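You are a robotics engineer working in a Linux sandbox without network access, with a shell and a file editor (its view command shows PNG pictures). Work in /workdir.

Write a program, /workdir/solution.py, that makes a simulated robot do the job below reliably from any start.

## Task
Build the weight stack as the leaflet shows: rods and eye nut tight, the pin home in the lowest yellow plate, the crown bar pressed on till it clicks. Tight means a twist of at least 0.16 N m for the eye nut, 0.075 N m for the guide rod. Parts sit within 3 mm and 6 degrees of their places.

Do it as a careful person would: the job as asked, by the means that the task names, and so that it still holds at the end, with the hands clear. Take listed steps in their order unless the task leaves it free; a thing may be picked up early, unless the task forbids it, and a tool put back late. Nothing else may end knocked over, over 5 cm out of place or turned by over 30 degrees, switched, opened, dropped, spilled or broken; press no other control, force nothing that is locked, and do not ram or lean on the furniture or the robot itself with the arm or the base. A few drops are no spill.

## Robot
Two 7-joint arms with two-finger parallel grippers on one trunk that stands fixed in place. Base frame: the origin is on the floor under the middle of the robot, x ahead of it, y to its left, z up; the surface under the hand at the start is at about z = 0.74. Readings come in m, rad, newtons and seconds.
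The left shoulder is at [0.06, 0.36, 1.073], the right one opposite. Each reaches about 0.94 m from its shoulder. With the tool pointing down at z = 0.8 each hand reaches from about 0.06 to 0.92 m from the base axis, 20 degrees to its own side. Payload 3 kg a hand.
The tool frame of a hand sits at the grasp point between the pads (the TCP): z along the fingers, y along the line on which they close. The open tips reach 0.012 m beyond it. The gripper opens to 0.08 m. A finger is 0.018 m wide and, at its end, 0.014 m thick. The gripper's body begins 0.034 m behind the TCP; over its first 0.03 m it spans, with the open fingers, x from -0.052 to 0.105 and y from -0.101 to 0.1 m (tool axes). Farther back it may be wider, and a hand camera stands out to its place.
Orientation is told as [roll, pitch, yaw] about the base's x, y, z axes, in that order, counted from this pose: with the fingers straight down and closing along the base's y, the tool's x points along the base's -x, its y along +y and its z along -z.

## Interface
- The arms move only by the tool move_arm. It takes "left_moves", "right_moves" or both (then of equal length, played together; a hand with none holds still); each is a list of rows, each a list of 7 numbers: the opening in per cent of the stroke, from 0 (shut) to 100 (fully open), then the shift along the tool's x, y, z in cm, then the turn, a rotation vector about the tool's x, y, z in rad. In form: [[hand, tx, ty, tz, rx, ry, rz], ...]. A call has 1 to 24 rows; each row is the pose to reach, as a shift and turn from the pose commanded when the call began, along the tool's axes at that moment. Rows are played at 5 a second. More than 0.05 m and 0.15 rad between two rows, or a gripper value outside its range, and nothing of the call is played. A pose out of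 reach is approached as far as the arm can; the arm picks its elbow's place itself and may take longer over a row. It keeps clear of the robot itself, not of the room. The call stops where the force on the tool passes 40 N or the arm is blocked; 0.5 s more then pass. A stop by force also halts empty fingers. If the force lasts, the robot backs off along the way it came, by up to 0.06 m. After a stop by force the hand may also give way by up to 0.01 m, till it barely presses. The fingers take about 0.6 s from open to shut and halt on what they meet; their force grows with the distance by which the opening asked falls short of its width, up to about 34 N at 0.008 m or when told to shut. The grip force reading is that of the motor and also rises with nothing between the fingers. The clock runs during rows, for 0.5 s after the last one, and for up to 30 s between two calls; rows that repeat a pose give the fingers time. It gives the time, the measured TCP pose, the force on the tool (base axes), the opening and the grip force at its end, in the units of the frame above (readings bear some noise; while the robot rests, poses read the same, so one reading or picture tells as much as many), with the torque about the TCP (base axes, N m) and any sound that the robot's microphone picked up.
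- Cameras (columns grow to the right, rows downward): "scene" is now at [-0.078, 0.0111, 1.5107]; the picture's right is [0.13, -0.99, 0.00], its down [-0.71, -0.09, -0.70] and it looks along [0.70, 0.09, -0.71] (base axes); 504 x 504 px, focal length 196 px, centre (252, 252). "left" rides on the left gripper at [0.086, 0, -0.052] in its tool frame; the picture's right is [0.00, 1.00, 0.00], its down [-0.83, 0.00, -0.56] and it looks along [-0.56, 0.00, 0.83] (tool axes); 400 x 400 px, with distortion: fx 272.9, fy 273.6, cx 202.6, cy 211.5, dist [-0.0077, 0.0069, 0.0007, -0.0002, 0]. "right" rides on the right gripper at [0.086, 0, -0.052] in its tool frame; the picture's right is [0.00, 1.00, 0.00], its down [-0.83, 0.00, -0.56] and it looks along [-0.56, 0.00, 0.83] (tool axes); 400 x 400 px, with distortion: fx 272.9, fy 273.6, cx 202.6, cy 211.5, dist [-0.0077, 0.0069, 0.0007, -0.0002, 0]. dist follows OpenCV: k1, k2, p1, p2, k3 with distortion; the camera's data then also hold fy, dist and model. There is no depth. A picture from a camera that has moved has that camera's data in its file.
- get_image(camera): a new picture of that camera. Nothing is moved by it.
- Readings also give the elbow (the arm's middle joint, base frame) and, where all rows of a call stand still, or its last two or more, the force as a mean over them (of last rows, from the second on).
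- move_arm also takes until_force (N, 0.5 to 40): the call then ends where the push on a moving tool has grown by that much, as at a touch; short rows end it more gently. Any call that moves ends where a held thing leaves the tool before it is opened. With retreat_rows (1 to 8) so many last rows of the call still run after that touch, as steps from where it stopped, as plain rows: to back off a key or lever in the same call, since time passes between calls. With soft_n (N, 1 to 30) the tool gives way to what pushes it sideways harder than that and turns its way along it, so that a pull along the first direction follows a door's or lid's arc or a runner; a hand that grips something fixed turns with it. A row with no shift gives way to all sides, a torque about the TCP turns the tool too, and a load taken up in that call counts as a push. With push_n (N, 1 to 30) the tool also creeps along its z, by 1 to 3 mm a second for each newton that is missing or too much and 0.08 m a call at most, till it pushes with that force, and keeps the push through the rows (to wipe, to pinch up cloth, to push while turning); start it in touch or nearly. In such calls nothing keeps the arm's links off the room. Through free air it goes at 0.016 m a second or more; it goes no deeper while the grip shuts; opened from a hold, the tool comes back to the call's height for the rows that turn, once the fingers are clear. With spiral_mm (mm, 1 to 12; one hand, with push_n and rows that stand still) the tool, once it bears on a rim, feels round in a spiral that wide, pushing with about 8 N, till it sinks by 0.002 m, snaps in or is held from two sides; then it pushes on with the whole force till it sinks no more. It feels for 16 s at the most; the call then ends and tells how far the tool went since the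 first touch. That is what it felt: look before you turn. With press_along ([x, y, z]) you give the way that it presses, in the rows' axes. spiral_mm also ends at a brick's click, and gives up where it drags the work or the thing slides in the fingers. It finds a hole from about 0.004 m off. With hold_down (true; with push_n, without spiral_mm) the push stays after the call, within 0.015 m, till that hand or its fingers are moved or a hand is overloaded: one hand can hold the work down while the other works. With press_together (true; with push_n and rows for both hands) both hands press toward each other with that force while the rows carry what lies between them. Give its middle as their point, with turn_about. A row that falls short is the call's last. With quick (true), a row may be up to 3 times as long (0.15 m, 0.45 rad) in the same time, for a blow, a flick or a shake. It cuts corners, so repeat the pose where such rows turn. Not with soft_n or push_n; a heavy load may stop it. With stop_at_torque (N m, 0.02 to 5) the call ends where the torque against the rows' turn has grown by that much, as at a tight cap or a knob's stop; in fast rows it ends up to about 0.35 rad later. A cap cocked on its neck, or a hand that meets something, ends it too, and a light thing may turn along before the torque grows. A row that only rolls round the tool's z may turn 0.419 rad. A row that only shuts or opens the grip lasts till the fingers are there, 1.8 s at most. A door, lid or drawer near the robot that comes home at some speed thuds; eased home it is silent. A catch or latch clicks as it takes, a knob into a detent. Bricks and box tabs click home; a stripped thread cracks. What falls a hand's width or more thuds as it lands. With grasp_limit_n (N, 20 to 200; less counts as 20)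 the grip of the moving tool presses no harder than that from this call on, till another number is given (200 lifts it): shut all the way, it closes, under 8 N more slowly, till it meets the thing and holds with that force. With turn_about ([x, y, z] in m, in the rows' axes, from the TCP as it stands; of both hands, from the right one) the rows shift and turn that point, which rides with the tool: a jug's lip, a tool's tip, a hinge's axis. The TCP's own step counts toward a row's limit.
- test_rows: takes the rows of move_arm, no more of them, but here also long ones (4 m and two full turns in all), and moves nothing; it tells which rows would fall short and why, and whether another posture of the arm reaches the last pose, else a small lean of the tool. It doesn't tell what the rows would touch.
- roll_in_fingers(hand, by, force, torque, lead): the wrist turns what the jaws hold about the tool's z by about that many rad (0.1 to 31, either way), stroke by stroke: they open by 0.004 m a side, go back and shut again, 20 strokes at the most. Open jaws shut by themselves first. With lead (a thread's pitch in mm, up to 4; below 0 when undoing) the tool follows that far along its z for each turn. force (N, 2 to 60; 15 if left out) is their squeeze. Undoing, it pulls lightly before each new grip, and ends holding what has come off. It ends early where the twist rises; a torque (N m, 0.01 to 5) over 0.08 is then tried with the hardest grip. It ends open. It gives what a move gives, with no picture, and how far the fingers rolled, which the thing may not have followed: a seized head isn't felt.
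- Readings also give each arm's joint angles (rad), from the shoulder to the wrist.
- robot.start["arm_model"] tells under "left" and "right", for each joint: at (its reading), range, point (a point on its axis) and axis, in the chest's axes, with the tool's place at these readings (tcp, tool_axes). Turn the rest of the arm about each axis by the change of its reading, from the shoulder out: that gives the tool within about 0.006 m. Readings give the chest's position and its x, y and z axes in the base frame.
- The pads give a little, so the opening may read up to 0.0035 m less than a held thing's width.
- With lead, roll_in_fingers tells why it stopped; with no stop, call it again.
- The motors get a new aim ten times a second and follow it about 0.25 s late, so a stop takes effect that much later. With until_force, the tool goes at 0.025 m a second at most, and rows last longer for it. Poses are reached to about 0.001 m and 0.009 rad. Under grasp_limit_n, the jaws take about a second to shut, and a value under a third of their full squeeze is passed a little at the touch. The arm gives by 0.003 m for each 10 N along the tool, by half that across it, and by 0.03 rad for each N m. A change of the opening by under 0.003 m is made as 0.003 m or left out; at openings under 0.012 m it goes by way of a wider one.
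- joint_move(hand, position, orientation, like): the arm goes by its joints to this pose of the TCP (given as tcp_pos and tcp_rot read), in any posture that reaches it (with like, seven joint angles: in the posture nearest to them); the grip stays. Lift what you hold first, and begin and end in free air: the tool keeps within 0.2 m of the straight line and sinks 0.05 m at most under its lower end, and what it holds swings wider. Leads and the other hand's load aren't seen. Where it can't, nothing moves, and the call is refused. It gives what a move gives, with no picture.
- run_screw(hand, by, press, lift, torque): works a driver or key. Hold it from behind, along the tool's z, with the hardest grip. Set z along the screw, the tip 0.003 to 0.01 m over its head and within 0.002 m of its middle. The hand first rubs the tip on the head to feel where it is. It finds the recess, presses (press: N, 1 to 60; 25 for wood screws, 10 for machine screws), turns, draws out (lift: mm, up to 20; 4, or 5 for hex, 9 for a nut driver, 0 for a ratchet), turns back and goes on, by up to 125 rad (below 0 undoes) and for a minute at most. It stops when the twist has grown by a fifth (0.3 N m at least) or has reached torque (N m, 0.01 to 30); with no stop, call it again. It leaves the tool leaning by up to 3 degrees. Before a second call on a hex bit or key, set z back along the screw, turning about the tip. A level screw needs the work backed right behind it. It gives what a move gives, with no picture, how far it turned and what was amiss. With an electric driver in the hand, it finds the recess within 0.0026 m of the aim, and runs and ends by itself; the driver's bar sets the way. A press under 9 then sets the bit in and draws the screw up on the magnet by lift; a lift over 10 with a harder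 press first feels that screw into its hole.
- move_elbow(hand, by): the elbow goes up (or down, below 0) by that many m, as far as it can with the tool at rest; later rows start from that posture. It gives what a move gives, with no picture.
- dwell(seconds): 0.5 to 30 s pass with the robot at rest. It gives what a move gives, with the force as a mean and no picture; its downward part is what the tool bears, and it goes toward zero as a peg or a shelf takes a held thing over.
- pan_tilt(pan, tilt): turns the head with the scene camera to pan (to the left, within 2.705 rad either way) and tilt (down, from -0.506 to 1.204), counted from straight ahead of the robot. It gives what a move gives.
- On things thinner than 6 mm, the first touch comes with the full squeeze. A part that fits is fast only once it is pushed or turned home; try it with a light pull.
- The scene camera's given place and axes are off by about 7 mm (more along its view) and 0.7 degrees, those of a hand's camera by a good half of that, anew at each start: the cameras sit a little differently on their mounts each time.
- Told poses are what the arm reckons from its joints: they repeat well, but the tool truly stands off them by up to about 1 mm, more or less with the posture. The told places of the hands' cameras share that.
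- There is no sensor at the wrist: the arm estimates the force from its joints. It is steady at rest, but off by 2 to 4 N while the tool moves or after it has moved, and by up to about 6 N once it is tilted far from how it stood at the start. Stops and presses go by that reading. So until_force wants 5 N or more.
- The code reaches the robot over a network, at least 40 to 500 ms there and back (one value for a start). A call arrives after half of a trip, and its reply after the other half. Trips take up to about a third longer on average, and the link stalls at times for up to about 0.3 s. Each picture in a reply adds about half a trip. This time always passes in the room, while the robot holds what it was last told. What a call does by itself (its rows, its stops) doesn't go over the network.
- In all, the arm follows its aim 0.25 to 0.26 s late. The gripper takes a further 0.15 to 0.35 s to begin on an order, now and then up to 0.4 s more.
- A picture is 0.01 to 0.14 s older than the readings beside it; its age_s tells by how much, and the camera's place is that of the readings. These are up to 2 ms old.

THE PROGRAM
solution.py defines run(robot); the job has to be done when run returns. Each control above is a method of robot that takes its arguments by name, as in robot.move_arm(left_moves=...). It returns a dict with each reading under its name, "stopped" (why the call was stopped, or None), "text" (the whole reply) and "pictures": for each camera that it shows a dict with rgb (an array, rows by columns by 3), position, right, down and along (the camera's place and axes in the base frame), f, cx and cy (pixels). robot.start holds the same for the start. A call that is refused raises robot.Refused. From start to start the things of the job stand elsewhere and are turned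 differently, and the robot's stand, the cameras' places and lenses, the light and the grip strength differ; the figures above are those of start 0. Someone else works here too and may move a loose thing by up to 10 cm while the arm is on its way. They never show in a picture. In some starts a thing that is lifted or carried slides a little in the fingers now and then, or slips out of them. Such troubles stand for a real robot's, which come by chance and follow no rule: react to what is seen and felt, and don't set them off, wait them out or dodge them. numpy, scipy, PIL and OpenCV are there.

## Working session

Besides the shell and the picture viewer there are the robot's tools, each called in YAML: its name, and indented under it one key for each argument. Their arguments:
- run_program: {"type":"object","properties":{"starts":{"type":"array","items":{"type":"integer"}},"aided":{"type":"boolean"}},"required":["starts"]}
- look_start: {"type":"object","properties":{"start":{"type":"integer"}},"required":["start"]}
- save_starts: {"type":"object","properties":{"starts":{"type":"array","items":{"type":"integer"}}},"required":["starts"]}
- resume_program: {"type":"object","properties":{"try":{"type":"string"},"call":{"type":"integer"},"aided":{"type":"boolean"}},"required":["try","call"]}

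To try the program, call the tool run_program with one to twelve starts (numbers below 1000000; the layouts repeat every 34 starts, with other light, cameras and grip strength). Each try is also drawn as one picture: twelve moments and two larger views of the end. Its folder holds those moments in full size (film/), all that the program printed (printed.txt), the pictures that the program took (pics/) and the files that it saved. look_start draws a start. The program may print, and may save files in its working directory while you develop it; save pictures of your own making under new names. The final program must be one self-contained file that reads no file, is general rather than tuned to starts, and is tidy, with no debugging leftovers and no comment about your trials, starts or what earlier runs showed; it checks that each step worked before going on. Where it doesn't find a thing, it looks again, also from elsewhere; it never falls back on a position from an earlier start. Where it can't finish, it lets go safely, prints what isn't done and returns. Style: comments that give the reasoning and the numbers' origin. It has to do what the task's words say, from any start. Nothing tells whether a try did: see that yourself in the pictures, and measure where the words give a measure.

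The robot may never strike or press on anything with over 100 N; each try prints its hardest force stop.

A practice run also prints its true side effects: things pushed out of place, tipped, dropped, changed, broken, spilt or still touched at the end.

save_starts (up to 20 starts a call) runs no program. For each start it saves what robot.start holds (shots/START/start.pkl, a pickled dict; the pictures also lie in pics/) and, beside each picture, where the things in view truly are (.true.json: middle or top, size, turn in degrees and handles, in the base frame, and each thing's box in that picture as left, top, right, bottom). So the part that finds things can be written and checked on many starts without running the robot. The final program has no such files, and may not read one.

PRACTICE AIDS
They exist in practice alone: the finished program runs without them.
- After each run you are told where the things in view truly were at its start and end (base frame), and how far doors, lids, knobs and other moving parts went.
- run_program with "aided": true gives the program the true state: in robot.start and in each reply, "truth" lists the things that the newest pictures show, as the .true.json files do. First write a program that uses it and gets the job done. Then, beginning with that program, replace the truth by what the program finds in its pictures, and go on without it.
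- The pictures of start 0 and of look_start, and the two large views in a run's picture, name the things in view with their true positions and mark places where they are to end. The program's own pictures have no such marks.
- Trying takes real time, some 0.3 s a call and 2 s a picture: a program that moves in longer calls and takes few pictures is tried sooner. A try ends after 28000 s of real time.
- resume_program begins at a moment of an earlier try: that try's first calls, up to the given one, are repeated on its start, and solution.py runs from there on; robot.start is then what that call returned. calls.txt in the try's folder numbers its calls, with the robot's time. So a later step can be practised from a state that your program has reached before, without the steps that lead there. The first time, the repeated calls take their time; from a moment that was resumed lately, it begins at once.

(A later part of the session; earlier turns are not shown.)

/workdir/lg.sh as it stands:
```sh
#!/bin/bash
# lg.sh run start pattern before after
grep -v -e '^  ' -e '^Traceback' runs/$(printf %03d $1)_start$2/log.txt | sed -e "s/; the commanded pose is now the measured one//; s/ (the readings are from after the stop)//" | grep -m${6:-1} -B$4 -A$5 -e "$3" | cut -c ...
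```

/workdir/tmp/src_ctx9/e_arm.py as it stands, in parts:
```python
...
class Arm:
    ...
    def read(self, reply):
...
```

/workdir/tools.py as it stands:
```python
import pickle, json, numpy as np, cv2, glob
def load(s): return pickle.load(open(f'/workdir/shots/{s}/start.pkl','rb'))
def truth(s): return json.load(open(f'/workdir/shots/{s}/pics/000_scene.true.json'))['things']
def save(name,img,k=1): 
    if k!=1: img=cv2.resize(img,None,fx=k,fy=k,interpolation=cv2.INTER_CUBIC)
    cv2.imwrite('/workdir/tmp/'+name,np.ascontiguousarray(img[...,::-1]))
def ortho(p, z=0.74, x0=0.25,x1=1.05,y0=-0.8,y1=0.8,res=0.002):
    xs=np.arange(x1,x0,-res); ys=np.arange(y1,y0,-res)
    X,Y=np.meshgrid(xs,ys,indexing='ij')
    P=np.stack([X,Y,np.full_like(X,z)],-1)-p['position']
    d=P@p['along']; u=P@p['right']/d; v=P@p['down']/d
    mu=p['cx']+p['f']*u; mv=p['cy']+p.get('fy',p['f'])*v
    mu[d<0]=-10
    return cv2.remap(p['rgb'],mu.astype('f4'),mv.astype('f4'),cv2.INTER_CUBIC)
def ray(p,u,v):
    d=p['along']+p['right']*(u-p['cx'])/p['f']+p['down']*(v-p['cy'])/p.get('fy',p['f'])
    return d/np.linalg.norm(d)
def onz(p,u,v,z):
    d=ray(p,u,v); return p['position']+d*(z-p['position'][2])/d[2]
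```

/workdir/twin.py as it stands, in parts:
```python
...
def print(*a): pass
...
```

```bash
cd /workdir && tail -14 runs/038_start13/log.txt | cut -c1-200; grep -v '^  ' runs/038_start13/log.txt | tail -42 | cut -c1-190
```

```text
               ~~~~~~~~~~~~~~~^^^^^^^
  File "solution.py", line 2152, in shift_part
    plan = plan_drag(self.arms, thing, self.around(thing), self.kit)
  File "solution.py", line 1629, in plan_drag
    for path in paths(spaces[arm], press):
                ~~~~~^^^^^^^^^^^^^^^^^^^^
  File "solution.py", line 1620, in paths
    there = space.chain.inverse(tool, q) if space.chain.stretch(tool) < 1 and space.hand(tool) >= 0 else None
            ~~~~~~~~~~~~~~~~~~~^^^^^^^^^
  File "solution.py", line 586, in inverse
    low[3], low[5] = STRETCHED, min(WRIST_BENT, q[5])
                                                ~^^^
IndexError: too many indices for array: array is 0-dimensional, but 1 were indexed

[445 1130s v86] regard red 0.9286 112 [-0.741 -1.286 -0.656] [ 0.0015 -0.0012 -0.0025] [0.0481 0.0421 0.0511] [0.0052 0.001  0.0007] 0.9286
[447 1132s v87] anchor 0.7 120 [0.489 0.18  0.729] [ 0.0001 -0.0016  0.    ] [0.1075 0.0732 0.2566]
[447 1132s v87] regard red 0.9554 112 [-0.168  0.029  1.267] [ 0.0026 -0.0012  0.0002] [0.0483 0.0387 0.0505] [0.0051 0.001  0.0007] 0.9554
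[455 1150s v87] helper grip 0.036 28.8 [6.3 1.3 2.1]
[459 1161s v87] lowered 0.00179 [5.4 1.6 2.8]
[462 1164s v88] anchor 0.9455 110 [ 0.509 -0.168  0.479] [-0.0024  0.0021 -0.0036] [0.0469 0.1073 0.1671]
[462 1164s v88] locate red 1 64 [ 0.373 -0.457 -0.341] [ 0.0007  0.0015 -0.0012] [0.2641 0.0563 0.2464] 1
[464 1167s v88] === checkpoint 9 call 464 cpu 44 q3 0.023 0.195
[464 1167s v88] --- step 7 red
[468 1176s v89] confirm red 0.9781 [ 0.731 -0.161  0.   ]
[478 1194s v90] regard red 0.9375 112 [ 1.211 -0.907 -0.679] [ 0.0004 -0.0014 -0.0013] [0.0461 0.0414 0.0503] [0.0051 0.001  0.0007] 0.9375
[480 1196s v91] anchor 0.6852 108 [ 0.657  0.179 -0.905] [ 0.001  -0.0001 -0.0007] [0.444 0.073 0.349]
[480 1196s v91] regard red 0.9459 111 [ 0.113 -0.656 -0.593] [-0.0011 -0.0007 -0.0008] [0.0458 0.0392 0.0493] [0.0051 0.001  0.0007] 0.9459
[489 1216s v91] helper grip 0.036 28.7 [7.8 0.7 1.8]
[493 1226s v91] lowered 0.00229 [8.9 3.6 2.5]
[496 1230s v92] anchor 0.9636 110 [ 0.835 -0.092  0.501] [-0.0018  0.0022 -0.0036] [0.0496 0.1143 0.1942]
[496 1230s v92] locate red 1 64 [ 0.501 -0.499 -0.776] [ 0.0024  0.0026 -0.0027] [0.2659 0.0564 0.2503] 1
[498 1232s v92] === checkpoint 10 call 498 cpu 45 q3 0.002 0.154
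[498 1232s v92] --- step 8 yellow
[504 1251s v93] confirm yellow 1 [ 0.187 -0.768  0.   ]
[514 1269s v94] regard yellow 0.9646 113 [-0.43  -0.027 -0.191] [-0.0011 -0.0047 -0.0117] [0.0361 0.043  0.0449] [0.0052 0.0009 0.0007] 0.9646
[516 1271s v95] anchor 0.7431 109 [ 0.123 -0.817 -0.039] [-0.003  -0.0005 -0.0094] [0.0882 0.0691 0.202 ]
[516 1271s v95] regard yellow 0.9643 112 [-1.277  0.526 -0.152] [-0.0028 -0.0016 -0.009 ] [0.0362 0.0425 0.0451] [0.0053 0.0009 0.0007] 0.9643
[526 1293s v95] helper grip 0.0358 29.2 [ 7.1 -1.5 -0.3]
[530 1303s v95] lowered 0.003089 [ 6.2 -1.4  0.4]
[533 1306s v96] anchor 0.9821 112 [ 0.357 -0.16   0.655] [ 0.0009  0.0077 -0.0065] [0.052  0.1315 0.2285]
[533 1306s v96] locate yellow 1 64 [-0.522  0.035 -0.501] [0.002  0.0002 0.0143] [0.2745 0.059  0.2712] 1
[535 1308s v96] === checkpoint 11 call 535 cpu 47 q3 -0.133 0.072
[535 1308s v96] --- step 9 yellow
[540 1320s v97] confirm yellow 0.9927 [-2.1 -2.5  0. ]
[550 1336s v98] regard yellow 0.9386 114 [ 0.0078  0.2383 -0.159 ] [-0.0026 -0.0039 -0.002 ] [0.0351 0.0408 0.0448] [0.0052 0.001  0.0006] 0.9386
[552 1338s v99] anchor 0.8646 96 [-0.07  -0.567 -0.062] [-0.0017 -0.001  -0.0098] [0.082  0.0658 0.22  ]
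[552 1338s v99] regard yellow 0.9649 114 [-0.711 -0.314 -0.053] [ 0.     -0.0014 -0.0116] [0.0346 0.041  0.0448] [0.0052 0.001  0.0006] 0.9649
[562 1361s v99] helper grip 0.0358 29.3 [ 6.2 -2.  -0.5]
[566 1371s v99] lowered 0.002489 [ 6.6 -1.1  0.1]
[569 1374s v100] anchor 1 111 [ 0.274 -0.477  1.1  ] [ 0.0005  0.0071 -0.0062] [0.052  0.1488 0.2598]
[569 1374s v100] locate yellow 1 64 [-0.2   -0.115 -0.779] [-0.0006  0.0039  0.0116] [0.274  0.059  0.2737] 1
[571 1376s v100] === checkpoint 12 call 571 cpu 48 q3 -0.096 0.086
[571 1376s v100] --- step 10 yellow
[571 1376s v100] Traceback (most recent call last):
IndexError: too many indices for array: array is 0-dimensional, but 1 were indexed
```

```bash
cd /workdir && cat src/g_finding.py
```

```text
# ----------------------------------------------------------------------------------------------
# Finding things: colour classes on a map seen from above, then the edge fit
# ----------------------------------------------------------------------------------------------
OTHER, RED, YELLOW, GREEN, BLUE, DARK, PALE, GREY = range(8)
CELL = 0.003
AREA = (0.18, 1.11, -0.72, 0.81)  # x and y limits of the map: all that the arms can reach


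def tones(rgb):
    """Log red over green, log blue over green, and log brightness: light shifts only the last."""
    log = np.log(rgb + 8)
    return np.stack([log[..., 0] - log[..., 1], log[..., 2] - log[..., 1], log.mean(-1)], -1)


def wood_tint(views):
    """The table's tint in one camera: the commonest warm tint in its pictures."""
    tints = np.vstack([tones(v.img[::4, ::4]).reshape(-1, 3)[:, :2] for v in views])
    tint = np.array([0.11, -0.19])
    for width in (0.12, 0.08, 0.05, 0.04):
        tint = np.median(tints[np.linalg.norm(tints - tint, axis=1) < width], axis=0)
    return tint


def rise(x, a, b):
    return np.clip((x - a) / (b - a), 0, 1)


def classes(view):
    """How far each pixel belongs to each class, 0 to 1.

    Against the wood, which keeps its tint within 0.05 in sun and shade, grey parts lie at
    (-0.11, 0.2), red at (0.75, 0.1), yellow at (0.05, -0.75) and green at (-0.6, -0.3).
    """
    if view.classes is None:
        t = tones(view.img)
        u, v, light = t[..., 0] - view.wood[0], t[..., 1] - view.wood[1], t[..., 2]
        odd = rise(np.hypot(u, v), 0.07, 0.13)
        odd[(view.img[..., 0] > 245) & (np.abs(u) < 0.2) & (np.abs(v) < 0.11)] = 0  # wood in full sun
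        wood = cv2.resize(np.dstack([(1 - odd) * light, 1 - odd]), (50, 50), interpolation=cv2.INTER_AREA)
        wood = cv2.GaussianBlur(wood, (0, 0), 3) + 0.02 * wood.mean((0, 1)) + 1e-6
        light = light - cv2.resize(wood[..., 0] / wood[..., 1], light.shape[::-1])
        plain = rise(np.hypot(u + 0.08, v - 0.15), 0.32, 0.22)
        dark = plain * rise(light, -0.35, -0.7)
        maps = [np.maximum(odd, rise(light, -0.6, -0.9)),
                rise(u, 0.2, 0.4) * rise(v, -0.2, -0.05),
                rise(v, -0.2, -0.4) * rise(np.abs(u), 0.3, 0.2),
                rise(u, -0.2, -0.35) * rise(v, 0.05, -0.08),
                rise(v, 0.4, 0.6) * rise(v + u, 0.05, 0.2),
                dark, plain * odd * rise(light, -0.15, 0.1), plain * np.maximum(odd, dark)]
        view.classes = np.dstack(maps).astype(np.float32)
    return view.classes


def shadow_of(view, solids):
    """Where the solids are in the picture, with a margin."""
    mask = np.zeros(view.rgb.shape[:2], np.uint8)
    for solid in solids:
        corners = apply(solid.T, CORNERS * (solid.half + 2 * MM))
        if ((corners - view.eye) @ view.cam[:3, 2]).min() > 0.005:
            cv2.fillConvexPoly(mask, cv2.convexHull(view.project(corners).astype(np.int32)), 1)
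    return mask > 0


def clear_sight(view, solids):
    """1 where the picture is free of the camera's own fingers and of the given solids."""
    return np.float32(~shadow_of(view, view.fingers() + list(solids)))


class Map:
    """The colour classes on the level z, averaged over the views that see each cell."""

    def __init__(self, views, z, area=AREA, solids=()):
        self.corner = np.array(area[::2])
        xs, ys = np.arange(area[0], area[1], CELL), np.arange(area[2], area[3], CELL)
        self.points = np.stack(np.meshgrid(xs, ys, [z], indexing="ij"), -1)[:, :, 0]
        total = np.zeros((len(xs), len(ys), 8), np.float32)
        weights = np.zeros((len(xs), len(ys)), np.float32)
        for view in views:
            sight = self.points - view.eye
            near = sight @ view.cam[:3, 2] > 0.68 * np.linalg.norm(sight, axis=-1)
            if not near.any():
                continue
            uv = view.project(self.points[near])
            # Steep views count most: they show the least of a thing's sides and shadow.
            weight = view.inside(uv) * view.sample(uv, clear_sight(view, solids)) * unit(sight[near])[:, 2] ** 4
            total[near] += view.sample(uv, classes(view)) * weight[:, None]
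            weights[near] += weight
        self.seen = weights > 0.02
        self.share = total / np.maximum(weights, 0.02)[..., None]

    def covered(self, things, margin):
        """The cells within margin of the things' outlines."""
        mask = np.zeros(self.seen.shape, np.uint8)
        for solid in (s for thing in things for s in thing.solids()):
            corners = self.cell(apply(solid.T, CORNERS * (solid.half + margin)))
            cv2.fillConvexPoly(mask, cv2.convexHull(corners[:, ::-1].astype(np.int32)), 1)
        return mask > 0

    def cell(self, points):
        return np.round((np.asarray(points)[..., :2] - self.corner) / CELL).astype(int)

    def bars(self, layer, size, count, least):
        """Poses where a rectangle of that size is full of the layer and its surround is not."""
        n = int(np.hypot(*size[:2]) / 2 / CELL) + 5
        grid = np.stack(np.meshgrid(*[np.arange(-n, n + 1) * CELL] * 2, indexing="ij"), -1)
        yaws, scores = np.arange(36) * np.pi / 36, []
        for yaw in yaws:
            out = (np.abs(grid @ rot(yaw * EZ)[:2, :2]) - np.array(size[:2]) / 2).max(-1)
            inner, outer = rise(out, CELL / 2, -CELL / 2), rise(np.abs(out - 0.008), 0.006, 0.003)
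            scores.append(cv2.filter2D(layer, -1, inner / inner.sum() - 0.7 * outer / outer.sum()))
        best, found = np.max(scores, axis=0), []
        while len(found) < count and best.max() > least:
            i, j = np.unravel_index(best.argmax(), best.shape)
            found.append(flat(*self.points[i, j], yaws[np.argmax([s[i, j] for s in scores])]))
            taken = np.abs(apply(inv(found[-1]), self.points))[..., :2] < np.array(size[:2]) * (0.75, 0.8)
            best[taken.all(-1)] = 0
        return found

    def spots(self, layer, radius, count, least, surround=0.7):
        """Places where a disc of that radius is full of the layer and its surround is not."""
        n = int(radius / CELL) + 5
        out = np.hypot(*np.meshgrid(*[np.arange(-n, n + 1) * CELL] * 2)) - radius
        inner, outer = rise(out, CELL / 2, -CELL / 2), rise(np.abs(out - 0.009), 0.005, 0.003)
        score, found = cv2.filter2D(layer, -1, inner / inner.sum() - surround * outer / outer.sum()), []
        while len(found) < count and score.max() > least:
            found.append(self.points[np.unravel_index(score.argmax(), score.shape)])
            score[np.linalg.norm(self.points - found[-1], axis=-1) < 1.8 * radius] = 0
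        return found


def best_views(views, p, count=3, solids=()):
    """The nearest views that show the place p."""
    around = p + 0.02 * np.array([[0, 0, 0], EX, -EX, EY, -EY])
    return sorted((v for v in views if v.sees(around, solids).sum() >= 3), key=lambda v: norm(v.eye - p))[:count]


def solids_of(things):
    return [s for thing in things for s in thing.solids()]


def find_base(views):
    """The large grey plate with a yellow stripe along one side; the stripe tells its front."""
    chart = Map(views, TABLE + BASE.size[2])
    yellow = cv2.dilate(chart.share[..., YELLOW], np.ones((7, 7)))
    stripe = line((-0.09, -0.052, 0), (0.09, -0.052, 0), 20)[:, :3]

    def striped(T):
        i, j = np.clip(chart.cell(apply(T, stripe)), 0, np.array(yellow.shape) - 1).T
        return np.median(yellow[i, j])

    poses = [T @ shift(z=-BASE.size[2] / 2) @ turn(z=a)
             for T in chart.bars(chart.share[..., GREY], BASE.size, 4, 0.3) for a in (0, np.pi)]
    return max((T for T in poses if striped(T) > 0.08), key=striped, default=None)


def find_fixture(views, part, height, size):
    """A tall thing on the table, by the grey face of that size at that height."""
    chart, best = Map(views, TABLE + height), Fit(None)
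    for T in chart.bars(chart.share[..., GREY], size, 25, 0.15):
        near = best_views(views, T[:3, 3], 4)
        if near:
            T = search(part, shift(z=-height) @ T, near[0],
                       {0: span(0.009, 0.0015), 1: span(0.012, 0.0015), 5: span(0.09, 0.045)})[0]
            best = max(best, fit(part, T, near, ON_TABLE), key=lambda f: f.share)
        if best.share > 0.6:
            break
    return best.T if best.share > 0.45 else None


ON_TABLE = np.array([0.005, 0.005, 0, 0, 0, 0.1])  # what is unknown of a thing that lies flat


class Kind:
    """A kind of part: its model, colour class, height when lying, and how it is gripped.

    `tilts` are rotation vectors for the ways in which it may lie after a fall.
    """

    def __init__(self, name, part, colour, count, height, width, tilts, squeeze=0.0):
        self.name, self.part, self.colour, self.count = name, part, colour, count
        self.height, self.width, self.tilts, self.squeeze = height, width, tilts, squeeze
        self.unknown = ON_TABLE * (1, 1, 1, 1, 1, part is not BUFFER)
        self.unknown_askew = np.array([0.006] * 3 + [0.1 * (part is not PIN), 0.1, 0.1 * (part not in (BUFFER, ROD))])


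BAR_TILTS = [(0, 0, 0), (0, 0.13, 0), (0, 0.3, 0), (0.45, 0, 0), (np.pi / 2, 0, 0)]
KINDS = {k.name: k for k in (
    Kind("red", PLATE, RED, 4, 0.006, 0.036, BAR_TILTS),
    Kind("yellow", PLATE, YELLOW, 3, 0.006, 0.036, BAR_TILTS),
    Kind("green", PLATE, GREEN, 3, 0.006, 0.036, BAR_TILTS),
    Kind("crown", CROWN, PALE, 1, 0.006, 0.032, BAR_TILTS),
    # A buffer is rubber: jaws set 3.5 mm under its width hold it with 5 N and leave its hole round.
    Kind("buffer", BUFFER, DARK, 4, 0.007, 0.030, [(0, 0, 0), (0.5, 0, 0), (np.pi / 2, 0, 0)], 0.0265),
    Kind("pin", PIN, BLUE, 1, 0.0105, 0.021, [(0, a, 0) for a in (0, 0.2, -0.3, -np.pi / 2)]),
    Kind("nut", NUT, OTHER, 1, 0.0115, 0.020, [rotvec(T) for T in NUT_RESTS]),
    Kind("rod", ROD, GREY, 2, 0.006, 0.012, [(0, np.pi / 2 - a, 0) for a in (0, 0.07, 0.14)]),
    Kind("head", HEAD, GREY, 1, 0.018, 0.012, [(1.475, 0, 0), rotvec(TRIPOD)]))}


def guesses(chart, kind, free):
    """For each blob of the kind's colour and size on the free cells, the poses that it may have."""
    layer, z = chart.share[..., kind.colour] * free, TABLE + kind.height
    if isinstance(kind.part, Bar):
        layer = layer + 0.3 * ~chart.seen * cv2.dilate(layer, np.ones((21, 21)))
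        return [[flat(*T[:2, 3], z, yaw_of(T))] for T in chart.bars(layer, kind.part.size, kind.count + 2, 0.2)]
    if kind.part is BUFFER:
        return [[flat(*p[:2], z)] for p in chart.spots(layer, 0.014, kind.count + 3, 0.25)]
    return [[flat(*p[:2], z, a) for a in np.arange(16) * np.pi / 8] for p in chart.spots(layer, 0.011, 3, 0.15)]


def strangeness(view, kind, known):
    """How far each pixel shows something of this kind's colour that the known things do not account for."""
    tinted = kind.colour in (RED, YELLOW, GREEN, BLUE)
    layer = classes(view)[..., kind.colour if tinted or kind.colour == DARK else GREY].copy()
    for base in (t for t in known if t.part is BASE and not tinted):
        on_base, light = shadow_of(view, base.solids()), tones(view.img)[..., 2]
        if on_base.any():
            lighter = light[on_base] - np.median(light[on_base])
            layer[on_base] *= rise(-lighter if kind.colour == DARK else np.abs(lighter), 0.15, 0.45)
    alike = [t for t in known if t.kind in (kind.name, "clutter") or not (tinted or t.part in (PLATE, BASE) or t.kind == "wall")]
    layer[shadow_of(view, view.fingers() + solids_of(alike))] = 0.3  # there it may be, or not
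    return layer


def nut_near(views, p, solids=(), base=None):
    """The nut's pose near p, and how well its outline there parts steel from the wood, or from the base.

    Polished steel is full of false edges, so the outline is placed first and the edges only refine it.
    """
    balls = np.vstack([circle(RING_AT * EZ, 0.013, 24, EX, EZ)[:, :4] * (1, 1, 1, 0) + (0, 0, 0, 0.003)]
                      + [circle(z * EZ, 0.006, 8)[:, :4] * (1, 1, 1, 0) + (0, 0, 0, 0.004) for z in (-0.003, 0.003)])
    sheet = np.array(list(itertools.product(span(0.03, 0.002), repeat=2)))
    steps = np.array([(x, y, 0) for x in span(0.016, 0.002) for y in span(0.016, 0.002)])
    layers = [strangeness(v, KINDS["nut"], [base]) if base else (classes(v)[..., GREY] + classes(v)[..., PALE]) / 2 for v in views]
    layers = [cv2.GaussianBlur(layer, (0, 0), 1) for layer in layers]

    def outline_scores(T, steps):
        total = 0
        for view, layer in zip(views, layers):
            middle = apply(T, 0.016 * EZ)
            scale = view.f[0] / ((middle - view.eye) @ view.cam[:3, 2])
            uv = view.project(middle) + sheet * scale
            gap = np.linalg.norm(uv[:, None] - view.project(apply(T, balls[:, :3])), axis=-1) / scale
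            gap = (gap - balls[:, 3]).min(1)
            moved = (view.project(middle + steps) - view.project(middle))[:, None]
            for cells, sign in ((gap < -0.5 * MM, 1), ((gap > 0.001) & (gap < 0.005), -1)):
                total = total + sign * view.sample(uv[cells] + moved, layer).mean(1)
        return total / len(views)

    trials = []
    for rest, yaw in itertools.product(NUT_RESTS, np.arange(24) * np.pi / 12):
        T = flat(*p[:2], base.top if base else TABLE, yaw) @ rest
        T[:2, 3] -= 0.015 * T[:2, 2]
        scores = outline_scores(T, steps)
        trials.append((scores.max(), pose(steps[scores.argmax()]) @ T @ inv(rest), rest))
    results = []
    for _, T, rest in sorted(trials, key=lambda t: -t[0])[:6]:
        f = close_fit(Group((NUT, rest)), T, views, (0.003, 0.003, 0.0007, 0, 0, 0.15), 0.003, solids)
        results.append(Fit(f.T @ rest, (f.share + outline_scores(f.T @ rest, np.zeros((1, 3)))[0]) / 2))
    return max(results, key=lambda f: f.share)


def find_loose(views, kinds, known, area=AREA):
    """The parts of these kinds that lie on the table apart from the known things, best first."""
    tall = solids_of(t for t in known if t.top > TABLE + 0.03)
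    chart = Map(views, TABLE + 0.011, area, tall)
    free = ~chart.covered(known, 0.004) & ~chart.covered([t for t in known if t.kind == "clutter"], 0.015)
    found = []
    for kind in kinds:
        fits = []
        if kind.part is NUT:
            spots = chart.spots(chart.share[..., OTHER] * free, 0.015, 5, 0.1)
            fits = [nut_near(near, p, tall) for p in spots if (near := best_views(views, p, 3, tall))]
        for poses in [] if kind.part is NUT else guesses(chart, kind, free):
            near = best_views(views, poses[0][:3, 3], 3, tall)
            scale = max(1, 0.25 / norm(near[0].eye - poses[0][:3, 3])) if near else 1
            rough = [fit(kind.part, T, near[:2], kind.unknown, (5 * scale, 3 * scale, 2), tall) for T in poses]
            fits.append(fit(kind.part, max(rough, key=lambda f: f.share).T, near, kind.unknown, (3, 2, 1.5), tall))
        new = []
        for f in sorted(fits, key=lambda f: -f.share):
            # True parts show 0.6 to 1 of their edges, look-alikes under 0.5.
            if f.share > (0.35 if kind.part is NUT else 0.55) and all(norm(f.T[:3, 3] - t.p) > 0.02 for t in new):
                new.append(Thing(kind.name, kind.part, f.T))
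                new[-1].share = f.share
        found += new[:kind.count]
        free &= ~chart.covered(new[:kind.count], 0.008)
    return found


def face_up(kind, T):
    """The same pose of a symmetric part with its z as far up as may be; dead flat if it nearly lies so."""
    if kind.part is PIN and abs(T[2, 0]) < 0.99:
        T = frame(T[:3, 3], EZ - T[2, 0] * T[:3, 0], T[:3, 0])
    elif kind.part in (PLATE, CROWN, BUFFER) and T[2, 2] < 0:
        T = T @ turn(x=np.pi)
    return T if Thing(kind.name, kind.part, T).askew else flat(*T[:2, 3], TABLE + kind.height, yaw_of(T))


def find_fallen(views, kind, known, area):
    """Parts of this kind that lie anyhow: propped up, on an edge, or on top of others. Best first.

    Space is filled in as far as all pictures show the part's colour there, and the part's
    shape is tried in that at each place, yaw and tilt. The edges then decide among the best.
    """
    cell, layer_height = 0.004, 0.006
    xs, ys = np.arange(area[0], area[1], cell), np.arange(area[2], area[3], cell)
    zs = np.arange(layer_height / 2, 0.13 if kind.part is HEAD else 0.066, layer_height)
    grid = np.stack(np.meshgrid(xs, ys, TABLE + zs, indexing="ij"), -1)
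    filled, count = np.zeros(grid.shape[:3], np.float32), np.zeros(grid.shape[:3], np.float32)
    for view in views:
        near = unit(grid[:, :, 0] - view.eye) @ view.cam[:3, 2] > 0.68
        if near.any():
            uv = view.project(grid[near])
            filled[near] += view.inside(uv) * np.sqrt(view.sample(uv, strangeness(view, kind, known)))
            count[near] += view.inside(uv)
    filled = ((filled + 0.1) / (count + 0.3)) ** 2

    model, trials = Thing(kind.name, kind.part, HERE), []
    middle = (model.skin[:, :3].min(0) + model.skin[:, :3].max(0)) / 2
    size = np.linalg.norm(model.skin[:, :3] - middle, axis=1).max()
    around = np.stack(np.meshgrid(*[span(size + 0.016, cell)] * 2, zs, indexing="ij"), -1)
    for tilt in kind.tilts:
        rest, own = turn(*tilt) @ pose(-middle), []
        points = model.at(rest).points()
        rest = shift(z=-(points[:, 2] - points[:, 3]).min()) @ rest
        for yaw in np.arange(0, 2 * np.pi, min(0.5, 0.011 / size)):
            gap = np.min([s.moved(turn(z=yaw) @ rest).distance(around) for s in model.bulk], axis=0)
            inner, outer = rise(gap, 0.001, -0.002), rise(np.abs(gap - 0.008), 0.004, 0.002)
            kernel = inner / inner.sum() - 0.6 * outer / outer.sum()
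            for lift in (0, 2, 3):  # on the table, on a plate, on the base
                score = sum(cv2.filter2D(filled[..., k + lift], -1, kernel[..., k])
                            for k in range(len(zs) - lift) if kernel[..., k].any())
                i, j = np.unravel_index(score.argmax(), score.shape)
                own.append((score[i, j], flat(xs[i], ys[j], TABLE + lift * layer_height, yaw) @ rest))
        trials += sorted(own, key=lambda t: -t[0])[:5]

    tall, found = solids_of(t for t in known if t.top > TABLE + 0.03), []
    for score, T in trials:
        near = best_views(views, apply(T, middle), 4, tall) if score > 0.12 else []
        if len(near) < 2:
            continue
        if kind.part is NUT:
            f = nut_near(near, apply(T, middle), tall, next(t for t in known if t.part is BASE))
        else:
            f = close_fit(Group((kind.part, pose(-middle))), T @ pose(middle), near, kind.unknown_askew, 0.006, tall)
            f.T = face_up(kind, f.T @ pose(-middle))
        thing = Thing(kind.name, kind.part, f.T)
        thing.share = f.share
        LOG("  fallen?", kind.name, score, f.share, f.count, apply(f.T, middle), f.T[2, :3])
        sunk = any(s.distance(apply(f.T, model.skin[:, :3])).min() < -0.004 for s in solids_of(known))
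        if f.share > (0.35 if kind.part is NUT else 0.5) and thing.points()[:, 2].min() > TABLE - 0.004 and not sunk:
            found.append(thing)
    return sorted(found, key=lambda t: -t.share)


class Clutter:
    """Things that are no part of the job, as upright blocks on their footprints."""

    def __init__(self, solids):
        self.solids = solids


def find_clutter(views, known):
    """The table's outline, and what stands on it besides the known things.

    The racks of the kit next door are 0.11 m tall. The leaflets, large and pale, lean back by 31
    degrees from their front edge and reach 0.27 m.
    """
    chart = Map(views, TABLE + 0.004, solids=solids_of(t for t in known if t.top > TABLE + 0.03))

    def opened(mask, n):
        return cv2.morphologyEx(mask.astype(np.uint8), cv2.MORPH_OPEN, np.ones((n, n)))

    def blobs(mask):
        return [c[:, 0, ::-1] * CELL + chart.corner
                for c in cv2.findContours(mask, cv2.RETR_EXTERNAL, cv2.CHAIN_APPROX_SIMPLE)[0]]

    # Rows of parts and bands of sunlight may cut the bare wood into several patches.
    wood = opened(chart.seen & (cv2.blur(chart.share[..., OTHER], (5, 5)) < 0.45), 15)
    outline = np.vstack([c for c in blobs(wood) if cv2.contourArea(c.astype(np.float32)) > 0.015])
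    low, high = outline.min(0), outline.max(0)
    on_table = ((chart.points[..., :2] > low + 0.02) & (chart.points[..., :2] < high - 0.02)).all(-1)
    taken = opened((chart.share[..., OTHER] > 0.55) & on_table & ~chart.covered(known, 0.012), 5)
    taken = opened(cv2.morphologyEx(taken, cv2.MORPH_CLOSE, np.ones((5, 5))), 15)
    things = []
    for blob in blobs(taken):
        (x, y), (a, b), degrees = cv2.minAreaRect(blob.astype(np.float32))
        yaw = wrap(np.radians(degrees), np.pi / 2)
        a, b = (a, b) if abs(wrap(np.radians(degrees) - yaw, np.pi)) < 0.1 else (b, a)
        T = flat(x, y, TABLE, yaw)
        inside = (np.abs(apply(inv(T), chart.points)[..., :2]) < (a / 2, b / 2)).all(-1)
        if x + a / 2 > high[0] - 0.06 and a > 0.08:
            solids = [box((0.1, b + 0.004, 0.31), (0.05, 0, 0.155)).moved(shift(x=-a / 2 - 0.003) @ turn(y=0.5))]
        else:
            solids = [box((a + 0.006, b + 0.006, 0.115), (0, 0, 0.0575))]
        things.append(Thing("clutter", Clutter(solids), T))
    things.append(Thing("wall", Clutter([box((MM, 1.5, 0.4), (0, 0, 0.2))]), flat(high[0], 0, TABLE)))
    return (low[0], high[0], low[1], high[1]), things
```

```bash
cd /workdir && cat > tmp/tl.py <<'E'
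import sys,re
n=int(sys.argv[1])
for s in sys.argv[2:]:
    L=open(f'/workdir/runs/{n:03d}_start{s}/log.txt').read().split('\n'); out=[]; print('== start',s)
    for i,l in enumerate(L):
        b=l.split('] ',1)[-1]; num=lambda t:[float(x) for x in re.findall(r'-?\d+\.?\d*(?:e-?\d+)?',t)]
        if b.startswith('--- step'): print(' '.join(out)); out=[b[9:]]
        elif b.startswith('anchor') and L[i+1].split('] ',1)[-1].startswith('locate'):
            v=num(b); out.append('A(%.2f %.1f %.1f %.0f)'%(v[0],v[2],v[3],v[7]*1000))
        elif b.startswith('helper grip'): v=num(b); out.append('H(%.0f %.0f)'%(v[2],v[3]))
        elif b.startswith('follow base'): v=num(b); out.append('FB(%.2f %.1f %.1f %.0f)'%(v[0],v[1],v[2],v[4]*1000))
        elif b.startswith(('caught','TROUBLE','poke')): out.append(b[:4])
    print(' '.join(out))
E
python3 tmp/tl.py 38 4 13 22 30 | cut -c1-220
```

```text
== start 4

0 rod poke A(0.97 0.5 0.4 -4)
1 rod poke A(0.85 0.9 0.1 -6)
2 buffer TROU FB(0.81 0.2 0.3 -4) TROU FB(0.81 0.4 0.1 -2) TROU FB(0.82 0.2 0.3 -3) A(0.77 -0.1 0.2 0)
3 buffer A(0.82 -0.0 0.4 -3)
4 red H(-1 2) A(0.96 -0.1 -0.0 -4)
5 red H(-3 1) A(0.94 0.1 0.1 -5)
6 red H(-2 -0) A(0.96 -0.2 -0.0 -4)
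7 red caug H(5 2) A(0.92 0.3 0.0 -1)
8 yellow H(-1 -0) A(0.92 0.1 0.2 -4)
9 yellow H(3 1) A(0.97 0.3 0.3 -1)
10 yellow H(3 3) A(0.95 0.4 0.1 -2)
11 green H(2 1) A(0.96 0.3 -0.1 -2)
12 green H(-1 1) A(0.95 0.0 -0.1 -4)
13 green H(1 1) A(0.96 0.5 -0.0 -1)
14 head H(-1 -1) A(0.89 0.1 -0.1 -4)
15 pin caug A(0.78 0.2 0.6 -2) A(0.78 -0.0 0.1 -1)
16 nut poke poke poke poke poke poke A(0.84 0.0 0.2 -3) A(0.84 0.0 0.0 0)
17 buffer caug A(0.79 0.5 0.2 -4) A(0.80 0.0 0.0 -0) A(0.89 0.3 0.4 -3)
18 buffer A(0.78 0.4 0.1 0) A(0.78 0.0 0.0 -0)
19 crown A(0.97 1.3 0.7 0) A(0.96 0.0 0.0 0)
== start 13

0 rod poke A(1.00 0.2 0.2 3)
1 rod poke A(0.89 -2.7 0.1 26)
2 buffer FB(0.87 -2.3 1.0 27) caug A(0.85 -0.4 -0.6 2)
3 buffer caug A(0.85 0.1 -0.3 -1)
4 red H(5 -1) A(0.93 0.2 -0.1 -6)
5 red H(6 -0) A(0.98 0.3 -0.5 -6)
6 red H(6 1) A(0.95 0.5 -0.2 -4)
7 red H(8 1) A(0.96 0.8 -0.1 -4)
8 yellow H(7 -2) A(0.98 0.4 -0.2 -6)
9 yellow H(6 -2) A(1.00 0.3 -0.5 -6)
10 yellow
== start 22

0 rod poke A(0.99 -0.2 0.1 -2)
1 rod poke poke A(0.46 0.5 1.1 13)
2 buffer caug caug caug TROU FB(0.77 4.3 3.3 56) caug A(0.78 -0.2 -0.8 3)
3 buffer TROU FB(0.90 -0.1 -0.1 1) TROU FB(0.88 0.1 -0.2 1) caug A(0.85 -0.2 -0.6 -4)
4 red H(4 1) A(0.90 -0.3 -1.2 -0)
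5 red H(3 -1) A(0.96 0.6 -0.4 -2)
6 red H(3 -2) A(0.95 0.5 -0.3 -2)
7 red TROU FB(0.00 0.0 0.0 0) H(5 1) A(0.92 -0.2 -1.1 0)
8 yellow H(5 -2) A(0.97 0.5 -0.3 -2)
9 yellow H(-0 -0) A(0.94 -0.4 -0.9 0)
10 yellow H(-2 0) A(0.91 -0.3 -0.9 -0)
11 green H(-2 -1) A(0.91 -0.2 -1.2 1)
12 green caug H(6 -4) A(0.98 0.4 -0.3 -2)
13 green H(4 3) A(0.88 -0.2 -1.1 -1)
14 head caug caug H(6 -4) A(0.95 0.4 -0.3 -2)
15 pin A(0.74 -0.2 -0.4 -1) A(0.76 -0.2 0.1 -0)
16 nut TROU FB(0.00 0.0 0.0 0) TROU FB(0.00 0.0 0.0 0) poke poke poke poke poke poke poke poke TROU FB(0.00 0.0 0.0 0) poke A(0.85 -1.1 -1.1 -4) A(0.86 -0.0 -0.0 -0)
17 buffer caug A(0.83 -1.0 -0.6 -3) A(0.83 -0.0 -0.0 -0)
18 buffer caug A(0.86 -0.1 -0.5 0) A(0.85 -0.1 0.0 -0)
19 crown A(0.84 0.3 -0.0 0) A(0.82 -0.0 0.0 -0)
== start 30

0 rod poke A(1.00 -0.0 0.3 3)
1 rod TROU FB(0.98 -0.5 -0.6 2) poke A(0.88 0.4 -0.5 2) A(0.89 -0.4 -0.5 4)
2 buffer A(0.83 -0.3 -0.0 6)
3 buffer A(0.86 -0.7 0.4 4)
4 red H(-3 6) A(0.90 -1.1 0.7 11)
5 red H(0 2) A(0.98 -0.4 0.2 7)
6 red TROU FB(0.00 0.0 0.0 0) TROU FB(0.00 0.0 0.0 0) TROU FB(0.00 0.0 0.0 0) caug caug caug TROU FB(0.00 0.0 0.0 0) TROU FB(0.00 0.0 0.0 0) TROU FB(0.00 0.0 0.0 0) TROU FB(0.00 0.0 0.0 0) TROU FB(0.00 0.0 0.0 0) TROU FB
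```

```bash
cd /workdir && for s in 13 22; do ./lg.sh 38 $s 'step 1 rod' 0 16; grep -A22 'step 1 rod' runs/038_start$s/log.txt | grep '!! roll' | cut -c1-330; done
```

```text
[254 630s v58] --- step 1 rod
[260 642s v60] fixture rod 0.8854 0.8264 [ 0.9 -1.7 -0.1] [ 0.0025 -0.002  -0.0024]
[268 657s v61] regard rod 0.9079 76 [-3.  -0.2 -0.4] [ 0.0012  0.0107 -0.    ] [1.04  0.068 0.479] [0.0007 0.0045 0.01  ] 0.9079
[270 659s v62] anchor 0.7441 211 [-0.263 -0.037  0.382] [0.0012 0.0005 0.001 ] [0.0892 0.0991 0.2846]
[272 664s v63] anchor 0.805 241 [ 0.247  0.21  -0.573] [ 0.0021 -0.0001 -0.0042] [0.085  0.0796 0.0933]
[272 664s v63] regard rod 0.8526 156 [ 4.8 -0.   0. ] [-0.0003 -0.0164  0.    ] [0.1427 0.0567 0.1146] [0.0006 0.001  0.01  ] 0.8526
[278 676s v63]    !! move_arm stopped in row 8 (left hand): touch
[278 676s v63] rim -0.5342
[282 681s v63]    !! move_arm stopped in row 5 (left hand): touch
[282 681s v63] poke rod 0 0 3.6 3.6 [-2.7 -0.2 -1.5]
[286 691s v63]    !! move_arm stopped in row 4 (left hand): touch
[286 691s v63] pull rod False -0.5 [ 2.1  0.8 -4.2]
[290 756s v63]    !! roll_in_fingers fingers rolled: 17.279 | strokes: 7
[291 816s v63]    !! roll_in_fingers fingers rolled: 15.708 | strokes: 6
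[292 841s v63]    !! roll_in_fingers fingers rolled: 1.937 | strokes: 3 | stopped: the twist at the wrist rose to the torque asked for
[296 848s v64] anchor 0.8907 247 [-2.7  0.1 -1.5] [-0.0009 -0.0003  0.0257] [0.27  0.311 0.243]
[296 848s v64] locate rod 0.7981 104 [-0.307  0.226  0.508] [-0.0018  0.001   0.    ] [0.253 0.329 0.221] 0.7981
[290 756s v63]    !! roll_in_fingers fingers rolled: 17.279 | strokes: 7
[291 816s v63]    !! roll_in_fingers fingers rolled: 15.708 | strokes: 6
[292 841s v63]    !! roll_in_fingers fingers rolled: 1.937 | strokes: 3 | stopped: the twist at the wrist rose to the torque asked for
[147 448s v37] --- step 1 rod
[153 461s v39] fixture rod 0.8987 0.8889 [ 0.139 -0.729  0.757] [0.001  0.0004 0.0037]
[162 479s v40] regard rod 0.961 77 [-3.9  1.4  1.7] [0.0073 0.0288 0.    ] [0.902 0.062 0.419] [0.0006 0.004  0.01  ] 0.961
[164 481s v41] anchor 0.8095 210 [-0.1423 -0.     -0.1658] [ 0.001  -0.0016 -0.0016] [0.0779 0.0891 0.2657]
[166 486s v42] anchor 0.7598 229 [-0.229 -0.381 -0.559] [ 0.001   0.0018 -0.004 ] [0.1004 0.1349 0.1922]
[166 486s v42] regard rod 0.8278 151 [ 1.4  0.3 -2.9] [ 0.001  -0.0071 -0.0001] [0.1711 0.074  0.1244] [0.0007 0.0011 0.01  ] 0.8278
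[173 502s v42]    !! move_arm stopped in row 7 (left hand): touch
[173 502s v42] rim -1.734
[179 511s v42]    !! move_arm stopped in row 5 (left hand): touch
[179 511s v42] poke rod 0 0 0.3 0.3 [-0.7  0.  -0.2]
[185 521s v42]    !! move_arm stopped in row 5 (left hand): touch
[185 521s v42] poke rod 0.0018 0 2.9 2.9 [ 4.6  0.8 -1.5]
[189 531s v42]    !! move_arm stopped in row 3 (left hand): touch
[189 531s v42] pull rod False 0 [ 2.3 -4.5 -2.8]
[193 599s v42]    !! roll_in_fingers fingers rolled: 17.279 | strokes: 7
[194 661s v42]    !! roll_in_fingers fingers rolled: 15.359 | strokes: 6
[195 686s v42]    !! roll_in_fingers fingers rolled: 2.356 | strokes: 3 | stopped: the twist at the wrist rose to the torque asked for
[193 599s v42]    !! roll_in_fingers fingers rolled: 17.279 | strokes: 7
[194 661s v42]    !! roll_in_fingers fingers rolled: 15.359 | strokes: 6
[195 686s v42]    !! roll_in_fingers fingers rolled: 2.356 | strokes: 3 | stopped: the twist at the wrist rose to the torque asked for
```

```bash
cd /workdir && ./lg.sh 38 30 'step 6 red' 9 34 | cut -c1-180
```

```text
[380 942s v78] confirm red 0.9489 [0.157 0.382 0.   ]
[390 958s v79] regard red 0.898 98 [-0.053  0.235 -0.7  ] [ 0.0026 -0.0026 -0.0001] [0.0365 0.0438 0.0428] [0.0051 0.0011 0.0008] 0.898
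[392 960s v80] anchor 0.6667 72 [-0.209 -0.468 -0.127] [-0.0016 -0.001  -0.0002] [0.448 0.081 0.639]
[392 960s v80] regard red 0.8878 98 [-0.324  0.082 -0.119] [ 0.0014 -0.0013 -0.0018] [0.0373 0.0417 0.0424] [0.0053 0.0011 0.0008] 0.8878
[401 980s v80] helper grip 0.0359 28.1 [0.  2.2 0.5]
[405 990s v80] lowered 0.003504 [-0.4  2.3  0.3]
[408 994s v81] anchor 0.982 111 [-0.387  0.178  0.463] [ 0.0012 -0.0019  0.0067] [0.0455 0.1129 0.1526]
[408 994s v81] locate red 1 63 [ 0.003  0.065 -0.589] [ 0.0019 -0.0008 -0.0122] [0.285 0.055 0.304] 1
[410 996s v81] === checkpoint 8 call 410 cpu 26 q3 0.019 -0.058
[410 996s v81] --- step 6 red
[414 1004s v82] confirm red 0.8321 [0.168 1.37  0.   ]
[424 1019s v83] regard red 0.9223 103 [ 0.682  0.466 -0.608] [ 0.0026 -0.0011 -0.0008] [0.0354 0.0442 0.0429] [0.0051 0.0011 0.0007] 0.9223
[426 1021s v84] anchor 0.3111 45 [0.9 2.8 1.6] [ 0.0001  0.0001 -0.0032] [0.255 0.212 0.999]
[426 1021s v84] TROUBLE red the stack is not seen where it stood
[431 1032s v84]    !! move_arm stopped in row 10 (right hand): touch
[431 1032s v84] put aside red [ 0.538 -0.2    0.746] -0.7854 0.001451 True
[434 1038s v84] swing home right [ 0.465 -0.062 -0.403 -0.018 -0.307  0.059  0.286]
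[435 1039s v84]    swung [ 0.0078 -0.0008 -0.0072  0.0013 -0.003  -0.002   0.0074] [ 0.0006 -0.     -0.0002]
[435 1039s v84] follow base 0 [0. 0. 0.] 0
[438 1044s v85] confirm red 0.9927 [-0.2 -3.9  0. ]
[444 1053s v85]    !! move_arm stopped in row 3 (right hand): the held thing left the tool
[444 1053s v85] TROUBLE red right arm: stopped in row 3 (right hand): the held thing left the tool
[455 1073s v88] found red 0.9767 [ 0.537 -0.205  0.746] [0. 0. 1.]
[456 1078s v88] follow base 0 [0. 0. 0.] 0
[460 1086s v89] confirm red 0.9854 [0.383 0.902 0.   ]
[470 1100s v90] regard red 0.92 100 [ 0.703  0.312 -0.556] [ 0.0026  0.0003 -0.0004] [0.0348 0.041  0.0418] [0.005  0.001  0.0008] 0.92
[472 1102s v91] anchor 0.3878 49 [ 1.7  2.1 -0. ] [-0.0004  0.0003  0.0019] [0.5 0.2 2. ]
[472 1102s v91] TROUBLE red the stack is not seen where it stood
[477 1113s v91] put aside red [ 0.538 -0.2    0.746] -0.7854 0.0005563 True
[480 1119s v91] swing home right [ 0.2978 -0.0288 -0.2652 -0.0007 -0.197   0.015   0.1784]
[481 1120s v91]    swung [ 0.0058 -0.0028 -0.0032  0.0013 -0.005   0.001   0.0054] [ 0.0001 -0.      0.0005]
[481 1120s v91] follow base 0 [0. 0. 0.] 0
[484 1125s v92] confirm red 0.9343 [-0.146 -1.01   0.   ]
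[493 1141s v93] regard red 0.9293 99 [ 0.46   0.782 -0.622] [ 0.0019 -0.0044 -0.0006] [0.0362 0.0429 0.0428] [0.0051 0.0011 0.0008] 0.9293
[495 1143s v94] anchor 0.4583 72 [-0.704  1.177  1.13 ] [-0.0006  0.0004 -0.0008] [0.46  0.128 1.346]
[495 1143s v94] regard red 0.9293 99 [ 0.961 -1.138  1.289] [-0.0008 -0.0013 -0.0001] [0.0374 0.0416 0.0428] [0.0052 0.0011 0.0008] 0.9293
[501 1151s v94]    !! move_arm stopped in row 4 (right hand): touch
[501 1151s v94] caught red [0.0002 0.0002 0.0363] [-1.7 -0.4 -1.1]
[502 1157s v94]    !! move_arm the right tool went since the first touch: [-0.0025, -0.0014, -0.0065] | stopped in row 2 (right hand): it sank and bears again, or is held from two 
[503 1158s v94]    !! move_arm stopped in row 3 (right hand): touch
[503 1158s v94] caught red [-0.0024 -0.0012  0.0295] [-0.6  1.  -1.1]
[504 1164s v94]    !! move_arm the right tool went since the first touch: [-0.0005, -0.0003, -0.0029] | stopped in row 2 (right hand): it sank and bears again, or is held from two 
[505 1165s v94]    !! move_arm stopped in row 3 (right hand): touch
[505 1165s v94] caught red [-0.003  -0.0017  0.0269] [ 0.6  1.4 -0.8]
```

```bash
cd /workdir && cat dev.py show.py; python3 show.py 38_30 4 0.9 79 80 83 84; ./lg.sh 38 30 'step 6 red' 0 50 | tail -14 | cut -c1-180
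```

```text
import glob,pickle,json,sys,time
for _f in sorted(glob.glob('/workdir/src/*.py')): exec(compile(open(_f).read(),_f,'exec'))
from tools import load,truth,save
np.set_printoptions(precision=4,suppress=True,linewidth=170)
def draw(view,items,k=3,crop=None,solids=()):
    im=cv2.resize(view.rgb,None,fx=k,fy=k,interpolation=cv2.INTER_CUBIC); al=[]
    for part,T in items:
        e=visible_edges(part,T,view,solids)
        if not len(e): continue
        uv=view.project(apply(T,e[:,:3])); al.append(uv)
        for u in (uv+.5)*k-.5: cv2.circle(im,(int(u[0]*16),int(u[1]*16)),16,(255,0,255),-1,cv2.LINE_AA,4)
    if crop and al:
        uv=np.vstack(al); c=(uv.min(0)+uv.max(0))/2*k; h=max(np.ptp(uv,axis=0).max()*k/2+12*k,20*k)
        M=np.array([[crop/2/h,0,crop/2-c[0]*crop/2/h],[0,crop/2/h,crop/2-c[1]*crop/2/h]])
        im=cv2.warpAffine(im,M,(crop,crop),flags=cv2.INTER_LINEAR)
    elif crop: im=cv2.resize(im,(crop,crop))
    return np.ascontiguousarray(im[::-1,::-1])
def grid(ims,cols):
    ims=list(ims)
    while len(ims)%cols: ims.append(ims[0]*0)
    return np.vstack([np.hstack(ims[i:i+cols]) for i in range(0,len(ims),cols)])
def metric(view,o,u,v,hu,hv,px=480):
    """picture of the plane through o spanned by u (right), v (up), with 5 mm ticks"""
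    res=2*max(hu,hv)/px
    a=np.arange(px)*res-max(hu,hv); U,V=np.meshgrid(a,-a)
    uv=view.project(np.array(o)+U[...,None]*u+V[...,None]*v).astype('f4')
    im=cv2.remap(view.rgb,uv[...,0],uv[...,1],cv2.INTER_CUBIC)
    for i in range(-20,21):
        for j in range(-20,21):
            cv2.circle(im,(int(px/2+i*.005/res),int(px/2+j*.005/res)),2 if i%2==0 and j%2==0 else 1,(0,255,255) if i and j else (255,0,255),-1)
    return im
def axial(view,o,z,h,px=480):
    z=unit(z); u=unit(np.cross(z,view.eye-np.array(o))); return metric(view,o,u,z,h,h,px)
def rview(run,k):
    if isinstance(run,int): run=glob.glob(f'/workdir/runs/{run:03d}_*')[0]
    d=pickle.load(open(f'{run}/v{k:03d}.pkl','rb')); v=View.__new__(View); v.__dict__.update(d); v.img=cv2.GaussianBlur(v.rgb.astype(np.float32),(0,0),0.6); return v
def survey(s):
    d=pickle.load(open(sorted(glob.glob(f'/workdir/runs/*_start{s}/survey.pkl'))[-1],'rb')); V=[]
    for tag,side,p,o in d['views']:
        p=dict(p); p['rgb']=cv2.imdecode(p['rgb'],1); v=View(p,o,np.zeros(3),np.eye(4)); v.tag,v.side=tag,side; V.append(v)
    return V,d['truth'],d['start']
def calibrated(s):
    V,tr,st=survey(s); cal=pickle.load(open('/workdir/tmp/cal.pkl','rb'))[s]
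    for side in('left','right'):
        w=wood_tint([v for v in V[:16] if v.side==side])
        for v in V:
            if v.side==side: v.wood=w; v.cam=v.told@cal[side][0]
    return V,tr,st,cal
def tr_of(tr,k): return [x for x in tr if {'pin':'selector','nut':'eye nut','head':'head pl'}.get(k,k+' stack' if k in('red','yellow','green') else k) in x['name']]
SURVEYS=(0,3,5,9,12,13,17,22,24,30,31,32)
_d=open('/workdir/dbg.py').read()
exec(_d[_d.index('PARTS=dict'):_d.index('def checkpoint')])
def LOG(*a): print(*a)
def ck(run,k):
    if isinstance(run,int): run=glob.glob(f'/workdir/runs/{run:03d}_*')[0]
    d=pickle.load(open(f'{run}/ck{k:02d}.pkl','rb'))
    class R: start=d['start']
    b=Builder(R); b.things=load_things(d['things']); b.base=b.all('base')[0]; b.kit=d['kit']
    for a,x in zip(b.arms,d['arms']): a.__dict__.update(x); a.T=a.aim; a.q=(a.chain.postures(a.T) or [a.q])[0]
    return b
def held_of(v): return Thing(v.kind,PARTS[v.kind],v.T@v.held)
def dry(b):
    """arms that only pretend to move"""
    for a in b.arms:
        def play(poses,a=a,**o):
            for T in poses:
                q=a.chain.inverse(T,a.q)
                if q is None: raise Trouble('IK')
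                a.q=q
            a.T=a.aim=poses[-1]; a.opening=a.grip if not a.thing else a.opening; return True
        a.play=play; a.look=lambda a=a: a.T@MOUNT
    return b
def R(n,s): return glob.glob(f'/workdir/runs/{n:03d}_start{s}')[0]
def overview_views(run,first=0):
    b=ck(run,1); V=[rview(run,k) for k in range(first,first+16)]
    for v in V:
        a=b.left if v.side=='left' else b.right; v.wood=a.wood
        if first==0: v.cam=pose(a.bias)@v.told@a.fix
    return b,V
exec(open('/workdir/dev.py').read())
run=R(*map(int,sys.argv[1].split("_"))) if "_" in sys.argv[1] else int(sys.argv[1]); cols=int(sys.argv[2]); k=float(sys.argv[3]); ims=[]
for a in sys.argv[4:]:
    for i in (range(int(a.split('-')[0]),int(a.split('-')[1])+1) if '-' in a else [int(a)]):
        try: v=rview(run,i)
        except FileNotFoundError: continue
        im=cv2.resize(np.ascontiguousarray(v.rgb[::-1,::-1]),None,fx=k,fy=k,interpolation=cv2.INTER_CUBIC if k>=1 else cv2.INTER_AREA); cv2.putText(im,f'{i}{v.side[0]}',(3,16),0,.6,(255,0,0),2); ims.append(im)
save('a.png',grid(ims,cols))
[509 1172s v94]    !! move_arm stopped in row 1 (right hand): touch
[512 1180s v94] follow base 0 [0. 0. 0.] 0
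[512 1180s v94] TROUBLE red no clear view of the stack
[514 1182s v94] follow base 0 [0. 0. 0.] 0
[514 1182s v94] TROUBLE red no clear view of the stack
[516 1183s v94] follow base 0 [0. 0. 0.] 0
[516 1183s v94] TROUBLE red no clear view of the stack
[518 1185s v94] follow base 0 [0. 0. 0.] 0
[518 1185s v94] TROUBLE red no clear view of the stack
[520 1187s v94] follow base 0 [0. 0. 0.] 0
[520 1187s v94] TROUBLE red no clear view of the stack
[522 1189s v94] follow base 0 [0. 0. 0.] 0
[522 1189s v94] TROUBLE red no clear view of the stack
[522 1189s v94] Traceback (most recent call last):
```

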